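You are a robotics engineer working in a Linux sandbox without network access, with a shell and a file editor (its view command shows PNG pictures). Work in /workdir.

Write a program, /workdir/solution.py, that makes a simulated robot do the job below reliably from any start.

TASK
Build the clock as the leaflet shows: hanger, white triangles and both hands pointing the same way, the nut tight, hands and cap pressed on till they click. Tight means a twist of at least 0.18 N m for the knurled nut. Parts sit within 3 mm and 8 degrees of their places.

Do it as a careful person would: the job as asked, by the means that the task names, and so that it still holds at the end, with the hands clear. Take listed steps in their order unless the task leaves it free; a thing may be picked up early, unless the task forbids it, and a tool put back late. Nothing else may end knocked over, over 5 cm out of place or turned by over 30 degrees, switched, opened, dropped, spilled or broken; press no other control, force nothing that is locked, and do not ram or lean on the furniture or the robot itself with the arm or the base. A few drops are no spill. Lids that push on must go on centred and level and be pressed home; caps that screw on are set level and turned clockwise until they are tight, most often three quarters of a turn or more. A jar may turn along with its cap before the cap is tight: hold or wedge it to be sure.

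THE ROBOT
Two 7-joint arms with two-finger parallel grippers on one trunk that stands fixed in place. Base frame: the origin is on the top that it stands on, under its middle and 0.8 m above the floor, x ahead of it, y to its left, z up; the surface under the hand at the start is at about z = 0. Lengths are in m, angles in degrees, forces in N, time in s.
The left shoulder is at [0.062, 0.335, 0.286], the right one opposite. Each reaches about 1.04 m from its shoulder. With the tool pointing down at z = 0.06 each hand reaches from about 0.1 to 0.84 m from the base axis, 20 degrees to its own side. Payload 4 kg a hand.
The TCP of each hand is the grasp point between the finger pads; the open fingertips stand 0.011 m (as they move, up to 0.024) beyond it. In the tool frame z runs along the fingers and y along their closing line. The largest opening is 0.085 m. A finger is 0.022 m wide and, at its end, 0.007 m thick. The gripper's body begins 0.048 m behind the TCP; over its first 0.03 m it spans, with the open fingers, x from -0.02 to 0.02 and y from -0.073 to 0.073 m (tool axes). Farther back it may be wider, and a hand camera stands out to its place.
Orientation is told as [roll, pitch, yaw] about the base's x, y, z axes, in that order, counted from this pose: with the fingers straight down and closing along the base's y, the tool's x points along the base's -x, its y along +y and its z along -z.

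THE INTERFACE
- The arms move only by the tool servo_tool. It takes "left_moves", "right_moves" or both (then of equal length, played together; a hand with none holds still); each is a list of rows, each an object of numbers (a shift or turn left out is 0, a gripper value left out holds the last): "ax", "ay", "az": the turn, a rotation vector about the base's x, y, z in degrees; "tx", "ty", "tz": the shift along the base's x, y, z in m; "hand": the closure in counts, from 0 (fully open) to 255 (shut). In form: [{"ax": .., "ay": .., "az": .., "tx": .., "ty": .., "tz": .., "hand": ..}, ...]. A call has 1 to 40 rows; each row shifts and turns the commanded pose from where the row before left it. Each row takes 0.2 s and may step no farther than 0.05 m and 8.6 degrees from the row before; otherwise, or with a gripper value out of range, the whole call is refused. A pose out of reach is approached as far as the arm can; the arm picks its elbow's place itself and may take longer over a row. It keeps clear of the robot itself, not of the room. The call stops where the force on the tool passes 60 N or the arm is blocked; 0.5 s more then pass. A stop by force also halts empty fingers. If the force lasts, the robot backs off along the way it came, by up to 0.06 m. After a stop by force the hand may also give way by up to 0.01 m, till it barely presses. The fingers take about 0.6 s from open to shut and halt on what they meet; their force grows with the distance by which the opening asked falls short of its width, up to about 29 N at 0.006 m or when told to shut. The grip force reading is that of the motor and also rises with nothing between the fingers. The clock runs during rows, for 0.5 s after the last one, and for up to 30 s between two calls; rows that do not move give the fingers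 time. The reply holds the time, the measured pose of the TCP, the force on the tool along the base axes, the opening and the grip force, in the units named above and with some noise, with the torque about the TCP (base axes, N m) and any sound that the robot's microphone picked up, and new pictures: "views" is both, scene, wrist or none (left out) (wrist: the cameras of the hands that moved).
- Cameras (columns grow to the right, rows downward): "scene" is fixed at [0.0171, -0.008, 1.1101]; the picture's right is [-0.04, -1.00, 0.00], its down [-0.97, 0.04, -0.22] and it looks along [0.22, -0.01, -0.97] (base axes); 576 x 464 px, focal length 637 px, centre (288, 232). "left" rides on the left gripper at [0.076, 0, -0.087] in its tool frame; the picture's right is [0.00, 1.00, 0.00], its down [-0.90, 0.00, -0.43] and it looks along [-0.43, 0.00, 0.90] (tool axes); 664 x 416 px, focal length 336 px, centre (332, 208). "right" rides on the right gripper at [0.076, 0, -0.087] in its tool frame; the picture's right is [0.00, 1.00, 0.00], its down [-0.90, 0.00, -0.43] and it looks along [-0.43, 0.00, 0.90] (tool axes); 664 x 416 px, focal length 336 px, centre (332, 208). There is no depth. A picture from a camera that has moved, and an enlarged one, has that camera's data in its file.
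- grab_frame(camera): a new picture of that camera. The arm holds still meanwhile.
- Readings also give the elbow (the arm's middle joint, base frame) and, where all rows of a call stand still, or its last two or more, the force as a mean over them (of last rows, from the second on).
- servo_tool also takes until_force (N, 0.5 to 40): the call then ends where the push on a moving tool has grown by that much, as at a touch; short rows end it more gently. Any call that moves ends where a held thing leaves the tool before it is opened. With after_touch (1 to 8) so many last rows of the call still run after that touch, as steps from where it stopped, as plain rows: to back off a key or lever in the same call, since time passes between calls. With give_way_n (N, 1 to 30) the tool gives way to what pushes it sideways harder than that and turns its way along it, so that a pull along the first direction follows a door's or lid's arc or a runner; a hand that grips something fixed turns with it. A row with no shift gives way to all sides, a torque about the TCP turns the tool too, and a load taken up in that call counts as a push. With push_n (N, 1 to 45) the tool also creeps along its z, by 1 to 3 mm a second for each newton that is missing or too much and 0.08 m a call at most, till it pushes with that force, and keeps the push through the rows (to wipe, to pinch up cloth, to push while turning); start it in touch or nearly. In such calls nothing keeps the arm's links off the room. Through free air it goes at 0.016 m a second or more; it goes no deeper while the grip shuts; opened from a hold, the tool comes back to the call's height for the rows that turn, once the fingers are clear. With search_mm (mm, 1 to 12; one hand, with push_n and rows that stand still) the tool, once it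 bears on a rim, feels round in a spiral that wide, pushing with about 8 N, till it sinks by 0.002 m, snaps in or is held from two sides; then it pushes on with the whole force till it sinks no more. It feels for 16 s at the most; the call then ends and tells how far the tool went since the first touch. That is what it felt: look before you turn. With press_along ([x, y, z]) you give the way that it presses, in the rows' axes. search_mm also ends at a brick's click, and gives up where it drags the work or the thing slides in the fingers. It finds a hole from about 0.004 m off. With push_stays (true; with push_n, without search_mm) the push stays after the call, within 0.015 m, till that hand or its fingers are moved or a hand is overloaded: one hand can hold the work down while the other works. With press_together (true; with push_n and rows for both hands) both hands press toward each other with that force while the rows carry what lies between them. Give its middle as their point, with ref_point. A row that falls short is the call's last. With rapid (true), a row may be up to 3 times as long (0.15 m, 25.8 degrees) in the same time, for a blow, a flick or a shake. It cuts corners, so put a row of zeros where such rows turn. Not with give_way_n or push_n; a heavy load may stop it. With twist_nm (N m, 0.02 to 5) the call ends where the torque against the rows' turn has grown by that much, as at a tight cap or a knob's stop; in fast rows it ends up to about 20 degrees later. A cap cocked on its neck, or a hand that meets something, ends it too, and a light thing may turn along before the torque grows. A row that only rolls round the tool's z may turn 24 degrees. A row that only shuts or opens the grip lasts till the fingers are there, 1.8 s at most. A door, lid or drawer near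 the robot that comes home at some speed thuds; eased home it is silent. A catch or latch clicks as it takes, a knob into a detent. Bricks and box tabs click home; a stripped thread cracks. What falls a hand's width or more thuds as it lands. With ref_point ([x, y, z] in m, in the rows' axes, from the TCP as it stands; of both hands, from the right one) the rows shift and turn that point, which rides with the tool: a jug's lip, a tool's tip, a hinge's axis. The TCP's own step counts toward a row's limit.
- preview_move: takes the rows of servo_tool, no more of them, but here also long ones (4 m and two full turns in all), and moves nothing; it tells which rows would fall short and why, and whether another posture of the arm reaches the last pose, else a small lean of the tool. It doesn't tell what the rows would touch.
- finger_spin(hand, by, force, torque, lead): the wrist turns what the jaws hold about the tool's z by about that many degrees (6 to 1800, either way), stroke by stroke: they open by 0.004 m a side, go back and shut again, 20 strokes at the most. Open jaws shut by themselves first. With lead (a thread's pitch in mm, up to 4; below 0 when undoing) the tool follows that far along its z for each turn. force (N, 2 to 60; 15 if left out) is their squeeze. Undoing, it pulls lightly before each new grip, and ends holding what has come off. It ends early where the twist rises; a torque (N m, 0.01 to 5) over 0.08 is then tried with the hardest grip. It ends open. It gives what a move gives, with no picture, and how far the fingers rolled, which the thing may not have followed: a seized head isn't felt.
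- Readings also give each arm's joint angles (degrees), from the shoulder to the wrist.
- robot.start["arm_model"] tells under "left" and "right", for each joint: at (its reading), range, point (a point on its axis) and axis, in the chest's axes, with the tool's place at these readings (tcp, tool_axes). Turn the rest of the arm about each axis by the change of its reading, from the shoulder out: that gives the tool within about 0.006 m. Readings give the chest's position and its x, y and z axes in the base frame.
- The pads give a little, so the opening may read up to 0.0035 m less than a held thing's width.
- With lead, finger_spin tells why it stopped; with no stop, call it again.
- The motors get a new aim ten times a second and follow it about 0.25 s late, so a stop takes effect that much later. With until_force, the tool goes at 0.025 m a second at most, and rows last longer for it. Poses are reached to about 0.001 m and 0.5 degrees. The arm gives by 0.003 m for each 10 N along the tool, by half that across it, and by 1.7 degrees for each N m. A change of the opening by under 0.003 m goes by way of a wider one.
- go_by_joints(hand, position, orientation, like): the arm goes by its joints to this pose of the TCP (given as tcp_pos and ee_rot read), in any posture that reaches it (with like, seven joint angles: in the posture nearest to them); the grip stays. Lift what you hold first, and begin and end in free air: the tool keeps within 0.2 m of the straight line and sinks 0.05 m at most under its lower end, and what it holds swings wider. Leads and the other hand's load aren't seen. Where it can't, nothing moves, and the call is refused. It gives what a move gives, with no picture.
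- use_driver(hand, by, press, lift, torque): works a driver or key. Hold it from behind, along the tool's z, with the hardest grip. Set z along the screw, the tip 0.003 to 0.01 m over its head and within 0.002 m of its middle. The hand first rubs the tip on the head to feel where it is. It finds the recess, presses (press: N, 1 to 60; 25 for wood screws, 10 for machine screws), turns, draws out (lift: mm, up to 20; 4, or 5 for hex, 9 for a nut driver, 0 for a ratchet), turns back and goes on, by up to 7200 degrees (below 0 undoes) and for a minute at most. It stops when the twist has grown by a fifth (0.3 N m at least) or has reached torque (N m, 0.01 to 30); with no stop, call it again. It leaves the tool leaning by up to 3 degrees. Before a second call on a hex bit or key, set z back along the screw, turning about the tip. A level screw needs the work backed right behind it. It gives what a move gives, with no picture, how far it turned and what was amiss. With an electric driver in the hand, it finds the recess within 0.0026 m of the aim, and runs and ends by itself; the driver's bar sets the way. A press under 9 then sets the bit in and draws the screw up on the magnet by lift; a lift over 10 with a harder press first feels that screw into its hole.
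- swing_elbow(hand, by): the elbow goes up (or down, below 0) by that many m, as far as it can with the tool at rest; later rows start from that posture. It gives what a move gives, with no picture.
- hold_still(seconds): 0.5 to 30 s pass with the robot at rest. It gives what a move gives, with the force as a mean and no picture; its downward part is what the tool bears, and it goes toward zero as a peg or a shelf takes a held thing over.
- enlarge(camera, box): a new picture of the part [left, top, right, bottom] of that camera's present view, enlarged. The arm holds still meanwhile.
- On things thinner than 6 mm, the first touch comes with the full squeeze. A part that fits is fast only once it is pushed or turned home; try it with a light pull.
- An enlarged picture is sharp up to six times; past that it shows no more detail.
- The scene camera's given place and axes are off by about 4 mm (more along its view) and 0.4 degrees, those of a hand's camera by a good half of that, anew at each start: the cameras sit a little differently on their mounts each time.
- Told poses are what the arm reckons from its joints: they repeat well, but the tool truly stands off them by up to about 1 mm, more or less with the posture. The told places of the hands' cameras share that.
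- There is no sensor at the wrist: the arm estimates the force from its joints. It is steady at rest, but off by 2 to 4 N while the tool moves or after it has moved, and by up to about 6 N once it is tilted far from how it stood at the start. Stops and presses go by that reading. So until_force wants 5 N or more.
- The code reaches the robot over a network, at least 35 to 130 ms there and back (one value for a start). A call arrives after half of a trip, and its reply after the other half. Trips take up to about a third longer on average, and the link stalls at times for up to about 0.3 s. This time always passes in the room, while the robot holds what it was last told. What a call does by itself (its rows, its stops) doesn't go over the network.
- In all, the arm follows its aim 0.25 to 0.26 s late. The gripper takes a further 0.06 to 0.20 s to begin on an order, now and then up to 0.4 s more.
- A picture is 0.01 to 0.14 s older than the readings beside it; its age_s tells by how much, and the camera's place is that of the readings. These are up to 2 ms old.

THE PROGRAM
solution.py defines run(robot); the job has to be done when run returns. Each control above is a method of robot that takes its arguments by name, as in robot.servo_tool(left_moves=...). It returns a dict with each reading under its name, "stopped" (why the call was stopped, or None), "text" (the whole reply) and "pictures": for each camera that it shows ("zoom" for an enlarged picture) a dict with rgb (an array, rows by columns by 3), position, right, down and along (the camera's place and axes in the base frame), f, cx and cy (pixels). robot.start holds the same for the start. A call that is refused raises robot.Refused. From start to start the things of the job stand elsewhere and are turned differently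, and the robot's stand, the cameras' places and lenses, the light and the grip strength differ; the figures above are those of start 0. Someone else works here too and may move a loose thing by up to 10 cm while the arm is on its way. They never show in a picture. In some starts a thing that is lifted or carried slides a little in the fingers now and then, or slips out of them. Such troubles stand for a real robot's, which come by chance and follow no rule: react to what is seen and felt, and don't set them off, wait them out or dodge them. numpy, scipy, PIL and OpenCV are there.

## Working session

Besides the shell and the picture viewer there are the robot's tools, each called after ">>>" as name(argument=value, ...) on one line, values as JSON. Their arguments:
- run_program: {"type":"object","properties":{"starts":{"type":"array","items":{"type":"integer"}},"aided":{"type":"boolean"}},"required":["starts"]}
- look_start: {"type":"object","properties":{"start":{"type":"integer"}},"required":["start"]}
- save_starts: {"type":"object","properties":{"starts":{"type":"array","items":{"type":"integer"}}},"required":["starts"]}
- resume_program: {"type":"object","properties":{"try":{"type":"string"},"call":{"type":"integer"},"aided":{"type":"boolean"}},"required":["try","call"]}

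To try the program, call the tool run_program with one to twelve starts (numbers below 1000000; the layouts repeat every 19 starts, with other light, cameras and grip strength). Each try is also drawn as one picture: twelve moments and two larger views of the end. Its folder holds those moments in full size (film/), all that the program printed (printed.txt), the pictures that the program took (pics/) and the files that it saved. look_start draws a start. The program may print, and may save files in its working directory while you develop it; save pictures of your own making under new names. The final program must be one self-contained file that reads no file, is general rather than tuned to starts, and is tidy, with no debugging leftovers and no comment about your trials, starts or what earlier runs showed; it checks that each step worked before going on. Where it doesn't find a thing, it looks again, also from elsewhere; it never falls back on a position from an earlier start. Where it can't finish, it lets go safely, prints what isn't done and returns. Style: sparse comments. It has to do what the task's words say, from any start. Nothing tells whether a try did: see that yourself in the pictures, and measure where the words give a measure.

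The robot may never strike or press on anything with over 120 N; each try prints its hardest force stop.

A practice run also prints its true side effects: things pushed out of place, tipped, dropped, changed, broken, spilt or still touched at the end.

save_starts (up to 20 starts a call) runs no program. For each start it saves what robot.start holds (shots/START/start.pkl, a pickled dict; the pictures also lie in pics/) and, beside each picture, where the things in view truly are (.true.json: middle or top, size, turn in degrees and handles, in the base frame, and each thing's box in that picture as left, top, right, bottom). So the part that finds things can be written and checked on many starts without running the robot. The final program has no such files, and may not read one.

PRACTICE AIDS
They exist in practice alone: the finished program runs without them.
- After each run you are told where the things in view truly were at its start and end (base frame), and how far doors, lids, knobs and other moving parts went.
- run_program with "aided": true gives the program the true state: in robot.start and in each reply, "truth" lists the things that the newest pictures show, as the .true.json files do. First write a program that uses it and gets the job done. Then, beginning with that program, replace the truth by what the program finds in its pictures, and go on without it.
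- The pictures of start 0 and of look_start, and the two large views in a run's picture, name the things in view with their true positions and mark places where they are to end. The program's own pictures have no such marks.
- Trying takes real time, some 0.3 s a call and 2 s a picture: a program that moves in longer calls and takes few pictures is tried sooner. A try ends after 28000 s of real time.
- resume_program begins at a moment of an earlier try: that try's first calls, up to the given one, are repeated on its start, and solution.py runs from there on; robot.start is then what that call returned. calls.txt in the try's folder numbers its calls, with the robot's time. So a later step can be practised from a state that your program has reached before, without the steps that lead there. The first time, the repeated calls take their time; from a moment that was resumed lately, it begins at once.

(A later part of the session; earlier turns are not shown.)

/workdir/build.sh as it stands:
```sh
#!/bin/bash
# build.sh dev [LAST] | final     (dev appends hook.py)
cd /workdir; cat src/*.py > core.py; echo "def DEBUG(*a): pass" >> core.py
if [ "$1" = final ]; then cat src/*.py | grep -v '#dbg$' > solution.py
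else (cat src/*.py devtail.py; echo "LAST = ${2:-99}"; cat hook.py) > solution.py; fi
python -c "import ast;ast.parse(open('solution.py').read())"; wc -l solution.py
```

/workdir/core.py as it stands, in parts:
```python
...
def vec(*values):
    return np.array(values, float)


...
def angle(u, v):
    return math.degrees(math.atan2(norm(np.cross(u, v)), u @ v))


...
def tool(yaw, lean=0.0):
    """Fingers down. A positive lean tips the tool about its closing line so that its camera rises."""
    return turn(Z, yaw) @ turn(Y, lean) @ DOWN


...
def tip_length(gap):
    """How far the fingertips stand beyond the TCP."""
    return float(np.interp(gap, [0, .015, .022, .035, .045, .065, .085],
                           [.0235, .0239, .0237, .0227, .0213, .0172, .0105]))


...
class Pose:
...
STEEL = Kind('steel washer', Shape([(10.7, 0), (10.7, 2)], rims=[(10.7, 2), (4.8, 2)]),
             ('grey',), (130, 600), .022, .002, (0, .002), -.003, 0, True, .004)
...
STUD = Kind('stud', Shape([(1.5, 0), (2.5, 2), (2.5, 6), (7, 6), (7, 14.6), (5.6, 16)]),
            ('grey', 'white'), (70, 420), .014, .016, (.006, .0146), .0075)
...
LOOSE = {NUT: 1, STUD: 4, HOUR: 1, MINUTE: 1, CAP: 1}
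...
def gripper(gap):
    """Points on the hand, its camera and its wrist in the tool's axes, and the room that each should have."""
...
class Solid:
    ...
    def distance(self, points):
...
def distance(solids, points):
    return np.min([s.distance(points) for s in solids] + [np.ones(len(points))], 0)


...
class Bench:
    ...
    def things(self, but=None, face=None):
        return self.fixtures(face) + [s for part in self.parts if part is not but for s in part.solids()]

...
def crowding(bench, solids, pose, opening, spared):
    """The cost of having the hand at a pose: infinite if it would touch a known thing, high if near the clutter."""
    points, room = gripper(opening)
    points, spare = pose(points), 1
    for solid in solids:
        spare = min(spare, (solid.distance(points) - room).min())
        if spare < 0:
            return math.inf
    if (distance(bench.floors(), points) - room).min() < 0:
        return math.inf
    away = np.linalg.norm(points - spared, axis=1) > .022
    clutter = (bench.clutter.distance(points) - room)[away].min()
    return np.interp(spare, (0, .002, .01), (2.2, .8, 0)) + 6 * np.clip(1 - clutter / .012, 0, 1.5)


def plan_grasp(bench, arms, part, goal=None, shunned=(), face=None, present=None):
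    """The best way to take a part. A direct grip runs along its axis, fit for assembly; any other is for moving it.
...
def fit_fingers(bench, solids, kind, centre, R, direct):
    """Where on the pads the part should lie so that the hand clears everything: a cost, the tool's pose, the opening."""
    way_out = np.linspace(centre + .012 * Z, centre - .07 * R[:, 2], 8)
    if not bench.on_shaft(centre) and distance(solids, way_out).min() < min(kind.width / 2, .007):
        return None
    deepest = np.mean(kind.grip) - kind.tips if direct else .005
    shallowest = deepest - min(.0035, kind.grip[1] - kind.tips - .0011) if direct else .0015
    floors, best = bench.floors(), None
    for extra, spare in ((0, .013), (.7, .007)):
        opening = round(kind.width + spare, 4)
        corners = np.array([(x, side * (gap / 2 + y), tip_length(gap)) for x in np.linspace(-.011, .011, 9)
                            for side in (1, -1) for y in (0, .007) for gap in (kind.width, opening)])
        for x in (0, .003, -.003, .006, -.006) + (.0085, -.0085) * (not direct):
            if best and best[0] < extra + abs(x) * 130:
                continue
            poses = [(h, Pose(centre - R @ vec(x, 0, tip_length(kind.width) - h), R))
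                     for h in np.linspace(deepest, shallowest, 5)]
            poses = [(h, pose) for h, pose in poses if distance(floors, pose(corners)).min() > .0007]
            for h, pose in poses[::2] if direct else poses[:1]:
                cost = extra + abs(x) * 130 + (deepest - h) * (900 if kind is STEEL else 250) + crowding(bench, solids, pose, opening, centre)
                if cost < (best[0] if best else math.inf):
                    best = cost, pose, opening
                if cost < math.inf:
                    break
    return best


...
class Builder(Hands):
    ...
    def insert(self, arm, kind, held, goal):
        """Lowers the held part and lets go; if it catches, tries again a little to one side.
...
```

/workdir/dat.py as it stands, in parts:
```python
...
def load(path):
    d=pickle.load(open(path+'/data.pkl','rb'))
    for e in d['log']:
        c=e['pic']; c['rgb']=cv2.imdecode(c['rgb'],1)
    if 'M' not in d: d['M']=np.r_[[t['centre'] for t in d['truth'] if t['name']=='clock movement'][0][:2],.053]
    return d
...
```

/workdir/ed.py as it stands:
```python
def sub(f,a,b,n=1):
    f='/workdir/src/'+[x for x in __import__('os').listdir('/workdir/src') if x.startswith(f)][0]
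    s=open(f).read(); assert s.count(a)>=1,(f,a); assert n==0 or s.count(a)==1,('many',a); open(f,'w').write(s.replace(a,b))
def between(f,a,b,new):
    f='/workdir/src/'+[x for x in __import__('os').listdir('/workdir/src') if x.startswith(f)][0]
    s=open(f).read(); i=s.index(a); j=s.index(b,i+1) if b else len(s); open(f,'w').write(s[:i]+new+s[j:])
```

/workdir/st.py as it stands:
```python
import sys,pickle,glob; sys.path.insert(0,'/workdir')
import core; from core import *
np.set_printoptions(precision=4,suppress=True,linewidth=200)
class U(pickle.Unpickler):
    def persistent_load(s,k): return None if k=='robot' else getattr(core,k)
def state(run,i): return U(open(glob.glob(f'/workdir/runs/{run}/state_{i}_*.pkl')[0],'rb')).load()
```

```bash
cd /workdir; ls runs/030_start121/pics | grep -v zoom | grep png; python - <<'EOF'
import sys; sys.path.insert(0,'/workdir')
import json,glob,cv2,numpy as np
for f in sorted(glob.glob('/workdir/runs/030_start121/pics/*.json')):
    d=json.load(open(f))
    if 'zoom' not in f: print(f[-16:], np.round(d['position'],3))
EOF
```

```text
000_left.png
000_right.png
000_scene.png
006_left.png
022_left.png
039_left.png
055_right.png
058_right.png
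cs/000_left.json [0.38  0.297 0.452]
s/000_right.json [ 0.294 -0.074  0.449]
s/000_scene.json [-0.291 -0.406  0.704]
cs/006_left.json [ 0.446 -0.     0.421]
cs/022_left.json [0.106 0.19  0.431]
cs/039_left.json [0.465 0.189 0.422]
s/055_right.json [ 0.108 -0.189  0.432]
s/058_right.json [ 0.467 -0.189  0.422]
```

```bash
cd /workdir; cat mont.py; python mont.py v/m.png 2 1.2 runs/030_start121/pics/006_left.png runs/030_start121/pics/022_left.png runs/030_start121/pics/039_left.png runs/030_start121/pics/055_right.png
```

```text
import sys
from PIL import Image, ImageDraw
def mont(files,out,cols=3,scale=1.0,rot=False):
    ims=[Image.open(f).convert('RGB') for f in files]
    if rot: ims=[i.rotate(180) for i in ims]
    w=int(max(i.width for i in ims)*scale);h=int(max(i.height for i in ims)*scale)
    rows=(len(ims)+cols-1)//cols
    M=Image.new('RGB',(w*cols,h*rows))
    for k,i in enumerate(ims):
        i=i.resize((int(i.width*scale),int(i.height*scale)),Image.LANCZOS)
        ImageDraw.Draw(i).text((3,3),files[k].split('/')[-1],fill=(0,255,255))
        M.paste(i,((k%cols)*w,(k//cols)*h))
    M.save(out)
if __name__=='__main__':
    mont(sys.argv[4:],sys.argv[1],int(sys.argv[2]),float(sys.argv[3]))
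```

View /workdir/v/m.png

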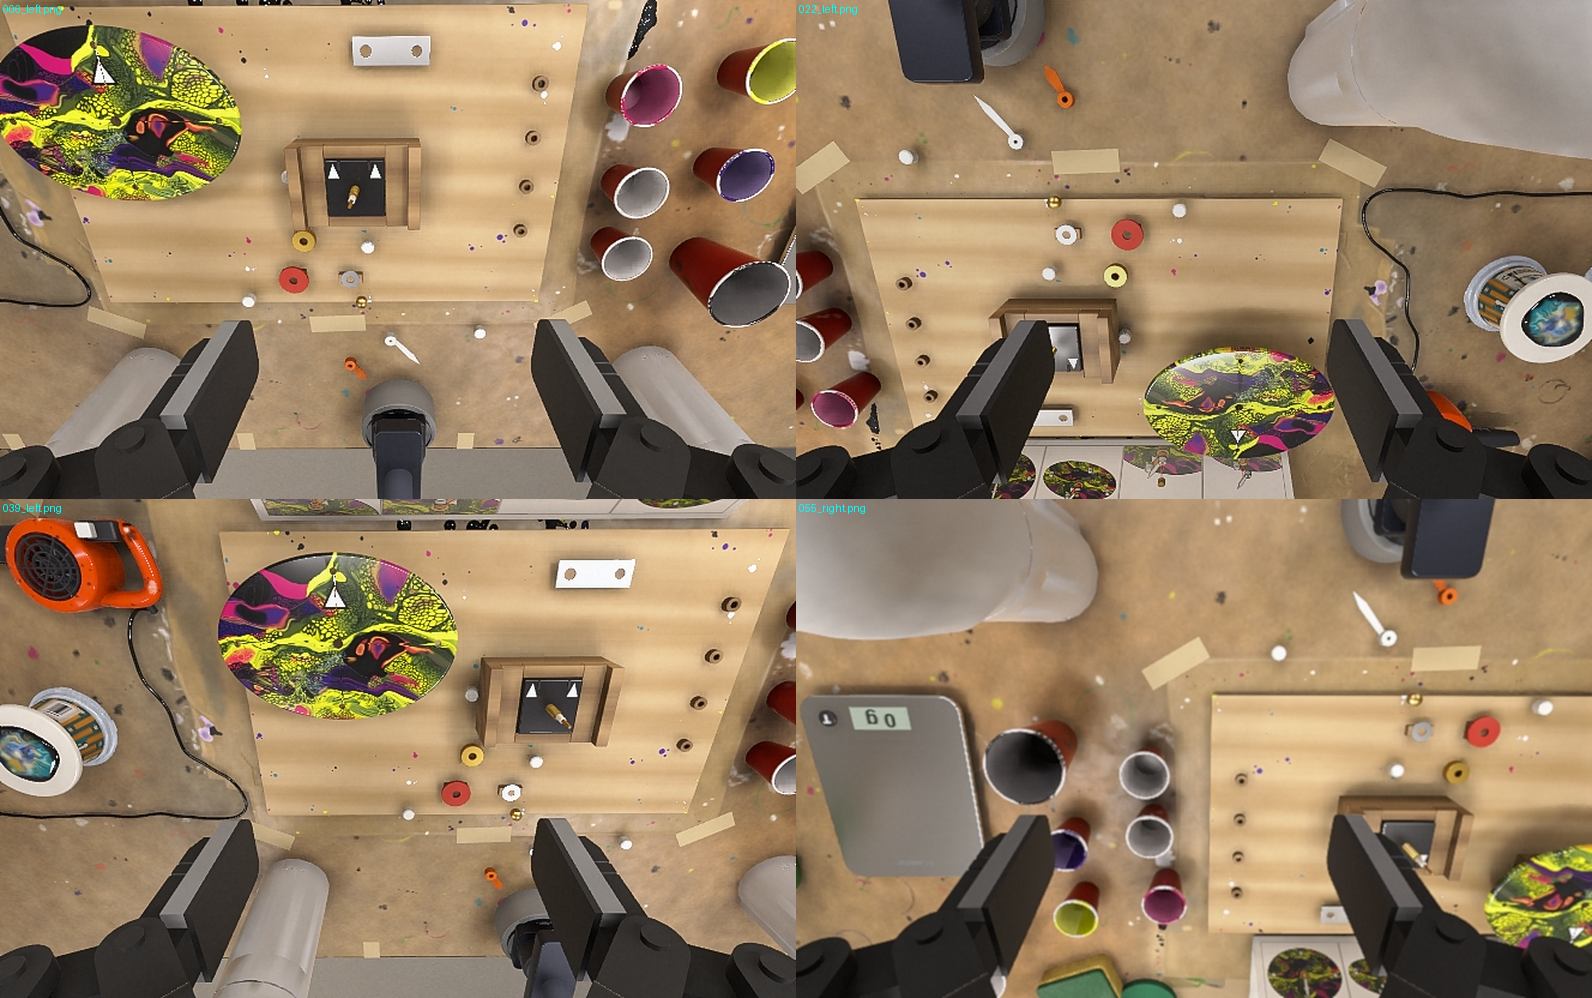

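```bash
cd /workdir; cat > /tmp/t1.py <<'EOF'
import sys; sys.path.insert(0,'/workdir')
from st import *
b = state('030_start121', 3)
bench=b.bench
part=[p for p in bench.parts if p.kind is STUD][3]
kind=STUD
centre = part.pose(vec(0,0,np.mean(kind.grip)))
solids=bench.things(part)
for lean in (0,9,-9,15,-15,30,-30):
  for spin in (90,270):
    R = part.pose.R @ tool(spin, lean)
    way_out = np.linspace(centre + .012 * Z, centre - .07 * R[:, 2], 8)
    out=[]
    for opening in (.021,.018):
      for x in (.003,-.003,.006,-.006,.0085,-.0085):
        pose=Pose(centre - R @ vec(x, 0, tip_length(kind.width) - .002), R)
        pts,room=gripper(opening); pts=pose(pts)
        d=[(s.distance(pts)-room).min() for s in solids]
        i=int(np.argmin(d)); out.append((round(d[i]*1e3,1),i,opening,x))
    print(lean,spin,round(R[1,2],2),'way',round(distance(solids,way_out).min()*1e3,1),sorted(out)[-3:])
EOF
python /tmp/t1.py
```

```text
0 90 -0.0 way 7.8 [(np.float64(-2.9), 5, 0.018, 0.0085), (np.float64(-2.8), 5, 0.021, 0.006), (np.float64(-2.8), 5, 0.021, 0.0085)]
0 270 -0.0 way 7.8 [(np.float64(-2.9), 5, 0.018, -0.006), (np.float64(-2.8), 5, 0.021, -0.0085), (np.float64(-2.8), 5, 0.021, -0.006)]
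9 90 -0.16 way 7.8 [(np.float64(-1.1), 0, 0.021, 0.003), (np.float64(-1.1), 5, 0.018, 0.006), (np.float64(-1.0), 5, 0.021, 0.006)]
9 270 0.16 way 3.1 [(np.float64(-6.9), 5, 0.021, -0.006), (np.float64(-4.7), 5, 0.018, -0.0085), (np.float64(-4.7), 5, 0.021, -0.0085)]
-9 90 0.16 way 3.1 [(np.float64(-6.9), 5, 0.021, 0.006), (np.float64(-5.6), 1, 0.018, 0.0085), (np.float64(-5.5), 1, 0.021, 0.0085)]
-9 270 -0.16 way 7.8 [(np.float64(-1.1), 0, 0.021, -0.003), (np.float64(-1.1), 5, 0.018, -0.006), (np.float64(-1.0), 5, 0.021, -0.006)]
15 90 -0.26 way 7.8 [(np.float64(-1.8), 11, 0.021, 0.006), (np.float64(-1.7), 11, 0.018, 0.006), (np.float64(-1.3), 11, 0.018, 0.003)]
15 270 0.26 way 0.0 [(np.float64(-8.4), 0, 0.021, -0.006), (np.float64(-7.3), 5, 0.018, -0.0085), (np.float64(-7.3), 5, 0.021, -0.0085)]
-15 90 0.26 way 0.0 [(np.float64(-8.4), 0, 0.021, 0.006), (np.float64(-7.3), 5, 0.018, 0.0085), (np.float64(-7.3), 5, 0.021, 0.0085)]
-15 270 -0.26 way 7.8 [(np.float64(-1.8), 11, 0.021, -0.006), (np.float64(-1.7), 11, 0.018, -0.006), (np.float64(-1.3), 11, 0.018, -0.003)]
30 90 -0.5 way 7.8 [(np.float64(-5.8), 11, 0.021, 0.003), (np.float64(-5.8), 11, 0.021, 0.0085), (np.float64(-5.7), 11, 0.018, 0.003)]
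30 270 0.5 way -4.8 [(np.float64(-13.2), 0, 0.021, -0.006), (np.float64(-12.0), 0, 0.018, -0.0085), (np.float64(-11.9), 0, 0.021, -0.0085)]
-30 90 0.5 way -4.8 [(np.float64(-13.2), 0, 0.021, 0.006), (np.float64(-12.0), 0, 0.018, 0.0085), (np.float64(-11.9), 0, 0.021, 0.0085)]
-30 270 -0.5 way 7.8 [(np.float64(-7.4), 11, 0.018, 0.003), (np.float64(-6.9), 11, 0.018, -0.0085), (np.float64(-6.8), 11, 0.021, -0.0085)]
```

```bash
cd /workdir; cat > /tmp/e2.py <<'EOF'
from ed import *
sub('d_bench', """        if spare < 0:
            return math.inf
""", """        if spare < -.002:
            return math.inf
""")
sub('d_bench', "np.interp(spare, (0, .002, .01), (2.2, .8, 0))", "np.interp(spare, (-.002, -.0002, 0, .002, .01), (16, 9, 2.2, .8, 0))")
sub('d_bench', """                cost = extra + abs(x) * 130 + (deepest - h) * (900 if kind is STEEL else 250) + crowding(bench, solids, pose, opening, centre)
                if cost < (best[0] if best else math.inf):
                    best = cost, pose, opening
                if cost < math.inf:
                    break
""", """                crowded = crowding(bench, solids, pose, opening, centre)
                cost = extra + abs(x) * 130 + (deepest - h) * (900 if kind is STEEL else 250) + crowded
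                if cost < (best[0] if best else math.inf):
                    best = cost, pose, opening
                if crowded < 3:
                    break
""")
EOF
python /tmp/e2.py; ./build.sh dev 99; cat > /tmp/t1.py <<'EOF'
import sys,time,glob; sys.path.insert(0,'/workdir')
from st import *
for run in sorted(glob.glob('/workdir/runs/030_*')):
    run=run.split('/')[-1]
    b = state(run, 1); bench=b.bench; t=time.time(); out=[]
    for part in bench.parts:
        if part.kind in LOOSE:
            g = plan_grasp(bench, b.arms, part)
            out.append(f"{part.kind.name[:4]} {part.support:.2f} t{part.pose.tilt:.0f} " + (f"c{g.cost:.1f}{'' if g.direct else ' I%.0f'%angle(-g.pose.axis,Z)}" if g else 'NONE'))
    print(run[-3:], ' | '.join(out), round(time.time()-t))
EOF
python /tmp/t1.py
```

```text
2057 solution.py
114 minu 0.82 t0 c0.7 | hour 0.78 t0 c8.2 I30 | knur 0.68 t0 c0.6 | stud 0.88 t180 c11.7 I45 | stud 0.82 t0 c1.2 | cap 0.87 t0 c1.4 | stud 0.95 t0 c1.4 | stud 0.85 t0 c1.4 17
115 minu 0.71 t0 c0.4 | hour 0.89 t0 c0.5 | knur 0.81 t0 c1.2 | stud 0.82 t180 c12.0 I45 | stud 0.75 t0 c0.2 | stud 0.82 t0 c0.3 | stud 0.87 t0 c1.3 | cap 0.89 t0 c0.6 9
116 knur 0.69 t0 c0.5 | stud 0.92 t0 c1.6 | stud 0.83 t0 c0.2 | cap 0.80 t0 c0.5 | minu 0.69 t0 c0.7 | stud 0.84 t0 c1.7 | stud 0.80 t0 c1.2 | hour 0.90 t38 c5.3 17
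117 minu 0.91 t0 c0.6 | hour 0.87 t0 c0.5 | stud 0.84 t0 c1.2 | stud 0.82 t0 c0.6 | cap 0.96 t0 c1.2 | stud 0.79 t0 c0.8 | stud 0.69 t0 c0.7 | knur 0.77 t46 c7.4 I14 8
118 minu 0.88 t0 c0.9 | hour 0.79 t0 c0.9 | knur 0.78 t0 c1.2 | stud 0.92 t0 c0.7 | stud 0.93 t0 c2.0 | stud 0.83 t0 c0.3 | stud 0.91 t47 c2.0 | cap 0.85 t0 c0.7 12
120 minu 0.88 t0 c0.8 | hour 0.83 t0 c0.8 | stud 0.90 t0 c0.5 | stud 0.81 t0 c0.3 | stud 0.86 t0 c4.4 | cap 0.88 t0 c0.3 | stud 0.86 t0 c0.5 | knur 0.78 t0 c1.1 11
121 minu 0.70 t0 c1.9 | hour 0.81 t0 c3.0 | stud 0.82 t0 c1.2 | stud 0.90 t0 c0.6 | stud 0.88 t0 c0.7 | stud 0.88 t0 c10.2 | cap 0.87 t0 c0.5 | knur 0.71 t0 c0.6 17
122 minu 0.92 t28 c6.0 | hour 0.80 t0 c1.3 | knur 0.77 t0 c0.3 | stud 0.85 t0 c1.1 | stud 0.78 t0 c0.2 | cap 0.77 t0 c1.8 | stud 0.86 t0 c0.2 | stud 0.88 t0 c1.0 15
123 hour 0.84 t0 c0.6 | knur 0.69 t0 c1.7 | stud 0.88 t0 c1.1 | stud 0.85 t0 c0.7 | stud 0.75 t0 c0.8 | stud 0.81 t0 c1.2 | cap 0.83 t0 c1.2 | minu 0.91 t0 c2.9 16
125 minu 0.79 t0 c1.0 | stud 0.75 t0 c1.1 | stud 0.91 t0 c3.3 | hour 0.90 t0 c1.1 | cap 0.89 t0 c0.2 | knur 0.69 t0 c0.4 | stud 0.64 t0 c0.3 | stud 0.65 t0 c2.2 11
127 minu 0.73 t0 c0.5 | hour 0.76 t0 c1.8 | knur 0.82 t0 c6.8 I30 | stud 0.92 t0 c5.4 I30 | stud 0.87 t0 c0.5 | cap 0.92 t13 c1.7 | stud 0.90 t0 c0.5 | stud 0.89 t0 c1.1 14
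128 minu 0.95 t0 c0.7 | hour 0.81 t0 c0.8 | knur 0.84 t0 c2.0 | stud 0.89 t0 c0.5 | cap 0.91 t0 c0.8 | stud 0.83 t0 c0.2 | stud 0.88 t0 c0.2 | stud 0.86 t0 c0.6 7
```

```bash
cd /workdir; for s in 114 115 116 117 118 120 122 123 125 127 128; do echo "== $s"; grep -h "insert\|seated\|tamp\|OOR\|shun\|creep\|follow\|short \|refused\|set down\|lower\|squeeze\|stop " runs/030_start$s/log.txt | grep -v "force on the tool changed\|print" | cut -c1-130; done
```

```text
== 114
   insert (0, 0) short 0.3 rise 2.2 off [ 0.83 -0.09] F [ 0.4 -0.7 -0.5] gap 0.0239 []
  seated hanger off [-1.1  0.7 -0.2] yaw 0.2 tilt 0.2 [0.85 0.36 0.28 0.3  0.33]
   insert (0, 0) short -0.3 rise 0.0 off [0.77 0.05] F [ 3.3 -1.   0.4] gap 0.0335 []
  seated rubber washer off [-0.8  0.8  0.1] yaw 0.0 tilt 0.0 [0.75 0.38 0.33 0.15 0.15]
   squeeze 0.003 3.0 [array([-0.5,  3.9,  1. ]), array([-0.7, -2. ,  0.1])]
   squeeze 0.004 4.7 [array([-1.5,  5.7,  1. ]), array([-0.9, -3.7,  1. ])]
   squeeze 0.005 6.2 [array([-0.4,  8.1,  1. ]), array([-2.3, -4.3,  1.4])]
   squeeze 0.006 7.3 [array([-1.5,  8.4,  1.1]), array([-3.3, -6.2,  2. ])]
   lower (0, 0) short -0.6 [array([0.06, 0.08]), array([ 1.  , -0.77])] [array([0.5, 0.8, 3.2]), array([ 1. ,  0.7, -0.6])]
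== 115
   insert (0, 0) short 1.0 rise 0.0 off [0.55 0.12] F [-1.  -0.1  1.1] gap 0.0241 []
  seated hanger off [-1.2 -1.1 -0. ] yaw -0.1 tilt 0.0 [0.83 0.42 0.29 0.32 0.32]
== 116
   insert (0, 0) short 0.4 rise 1.4 off [-0.42  0.06] F [ 0.  -2.1  0.8] gap 0.024 []
  seated hanger off [ 0.4 -1.2  0.2] yaw -0.1 tilt 0.1 [0.87 0.54 0.49 0.33 0.37]
   insert (0, 0) short -1.7 rise 0.0 off [ 0.27 -0.06] F [-1.8 -1.5  3.1] gap 0.0332 []
  seated rubber washer off [ 1.5 -0.9  0.2] yaw 0.0 tilt 0.2 [0.7  0.4  0.17 0.15 0.13]
  set down minute hand [0.1864 0.0996 0.0087] tilt 0 short -0.0004
   squeeze 0.003 2.2 [array([ 0.2,  1.8, -2.2]), array([-1.4, -2.5, -1.4])]
   squeeze 0.004 4.1 [array([ 1.6,  3.4, -1.4]), array([-0.5, -4.8, -2. ])]
   squeeze 0.005 6.2 [array([ 1.5,  5.5, -1.4]), array([ 0.4, -6.8, -1. ])]
   squeeze 0.006 6.8 [array([ 0.5,  6.4, -2. ]), array([ 1.4, -7.2,  0.6])]
   lower (0, 0) short -1.4 [array([-0.01, -0.81]), array([-0.75,  0.6 ])] [array([0.7, 5.9, 0.5]), array([-0.8, -5.8,  3.3])]
== 117
   insert (0, 0) short 0.4 rise 2.5 off [ 0.11 -0.21] F [0.1 0.7 2.6] gap 0.0239 []
  seated hanger off [ 0.7  0.8 -0.1] yaw 0.1 tilt 0.0 [0.93 0.51 0.48 0.31 0.29]
    if self.insert(arm, kind, held, goal @ spin) and self.confirm(arm, kind, goal):
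  File "solution.py", line 1608, in insert
== 118
   insert (0, 0) short 0.8 rise 2.0 off [-0.4  -0.33] F [-0.3 -0.6  1.9] gap 0.024 []
  seated hanger off [ 0.4 -0.5  0.2] yaw -0.1 tilt 0.1 [0.83 0.62 0.47 0.36 0.3 ]
== 120
   insert (0, 0) short 0.4 rise 1.6 off [0.58 0.02] F [0.6 0.5 0.4] gap 0.0241 []
  seated hanger off [ 0.9 -0.2  0. ] yaw 0.3 tilt 0.1 [0.87 0.54 0.39 0.23 0.36]
  set down rubber washer [0.2335 0.1891 0.0113] tilt 0 short 0.0021
== 122
   insert (0, 0) short 0.6 rise 1.6 off [0.34 0.13] F [-1.   0.5 -1.1] gap 0.0241 []
  seated hanger off [-1.4 -0.2 -0.1] yaw 0.0 tilt 0.0 [0.88 0.37 0.32 0.31 0.3 ]
== 123
   insert (0, 0) short 0.4 rise 2.0 off [ 0.07 -0.42] F [ 0.  -1.3  2.1] gap 0.024 []
  seated hanger off [ 0.7 -0.2 -0.1] yaw 0.2 tilt 0.2 [0.84 0.57 0.45 0.31 0.31]
== 125
   insert (0, 0) short 0.4 rise 1.8 off [0.2  0.01] F [ 1.  -0.3 -0.2] gap 0.0242 []
  seated hanger off [ 0.3  1.3 -0.1] yaw 0.2 tilt 0.0 [0.87 0.47 0.31 0.31 0.3 ]
   insert (0, 0) short 18.9 rise 0.0 off [ 0.07 -0.63] F [-0.4  0.7 -2.1] gap 0.0331 []
  seated rubber washer off [-0.7  0.9 20. ] yaw -0.0 tilt 0.0 [0.16 0.21 0.24 0.23 0.31]
   tamp 0.0014 short 0.3 F [-1.3 -0.3  4.9]
  seated rubber washer off [-2.  -0.5  0.1] yaw 0.0 tilt 0.1 [0.77 0.39 0.19 0.1  0.13]
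  set down stud [0.2556 0.0211 0.0089] tilt 0 short -0.0001
  set down stud [ 0.4163 -0.2774  0.0023] tilt 0 short -0.0022
== 127
   insert (0, 0) short 0.1 rise 2.1 off [-0.03 -0.3 ] F [-0.6  0.   2.5] gap 0.024 []
  seated hanger off [ 1.3  0.6 -0. ] yaw 0.5 tilt 0.0 [0.87 0.49 0.24 0.33 0.36]
   stop servo_tool stopped in row 1 (right hand): the held thing left the tool; the commanded pose is now the measured one
   creep held 0.003 [array([0., 0., 0.])] [array([ 0.1, -1.6,  0.1])]
   insert (0, 0) short 29.5 rise 0.0 off [ 0.13 -0.43] F [ 0.1 -1.6  0.1] gap 0.0291 []
  seated rubber washer off [-1.1  0.5 20. ] yaw 0.0 tilt 0.0 [0.07 0.08 0.14 0.11 0.29]
   tamp 0.0014 short -0.1 F [-1.5 -1.   1.5]
  seated rubber washer off [ 0.2 -0.2  0.2] yaw -0.0 tilt 0.1 [0.71 0.51 0.34 0.14 0.11]
== 128
   insert (0, 0) short 0.6 rise 2.0 off [-0.29 -0.14] F [-0.1 -1.2  4.1] gap 0.024 []
  seated hanger off [ 0.8 -0.7 -0.2] yaw 0.0 tilt 0.1 [0.84 0.54 0.44 0.36 0.29]
   insert (0, 0) short -0.4 rise 0.0 off [-0.55 -0.1 ] F [-0.4 -0.7  5.1] gap 0.0335 []
  seated rubber washer off [ 0.1 -0.6  0.1] yaw -0.0 tilt 0.0 [0.73 0.47 0.35 0.15 0.15]
  set down stud [0.2556 0.0801 0.0102] tilt 0 short 0.0012
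  set down stud [ 0.435  -0.1789  0.0077] tilt 0 short -0.0013
  set down stud [ 0.2153 -0.1187  0.0099] tilt 0 short 0.0009
   squeeze 0.003 3.2 [array([0.9, 3.9, 0.8]), array([ 1.2, -2.5, -1.6])]
   squeeze 0.004 4.9 [array([1.4, 5.2, 0.6]), array([ 0.2, -4.5, -2.2])]
   squeeze 0.005 6.3 [array([2.7, 6.5, 1.6]), array([-0.3, -6. , -1.2])]
   squeeze 0.006 7.9 [array([1.8, 8.1, 1.5]), array([-0.2, -7.6, -1.1])]
   lower (0, 0) short 13.4 [array([-0.74,  1.22]), array([0.73, 0.58])] [array([0.9, 4. , 1.5]), array([-1.9, -2.2,  0.6])]
   lower (0, 0) short 3.8 [array([-0.24,  1.92]), array([0.33, 1.38])] [array([-0.5,  5.3,  0.1]), array([-0.9, -2. ,  1.6])]
   lower (1, 0) short 1.9 [array([-1.14,  0.02]), array([-0.27, -0.42])] [array([-1.1,  4.2,  1.8]), array([-1.2, -2.5,  3.9])]
```

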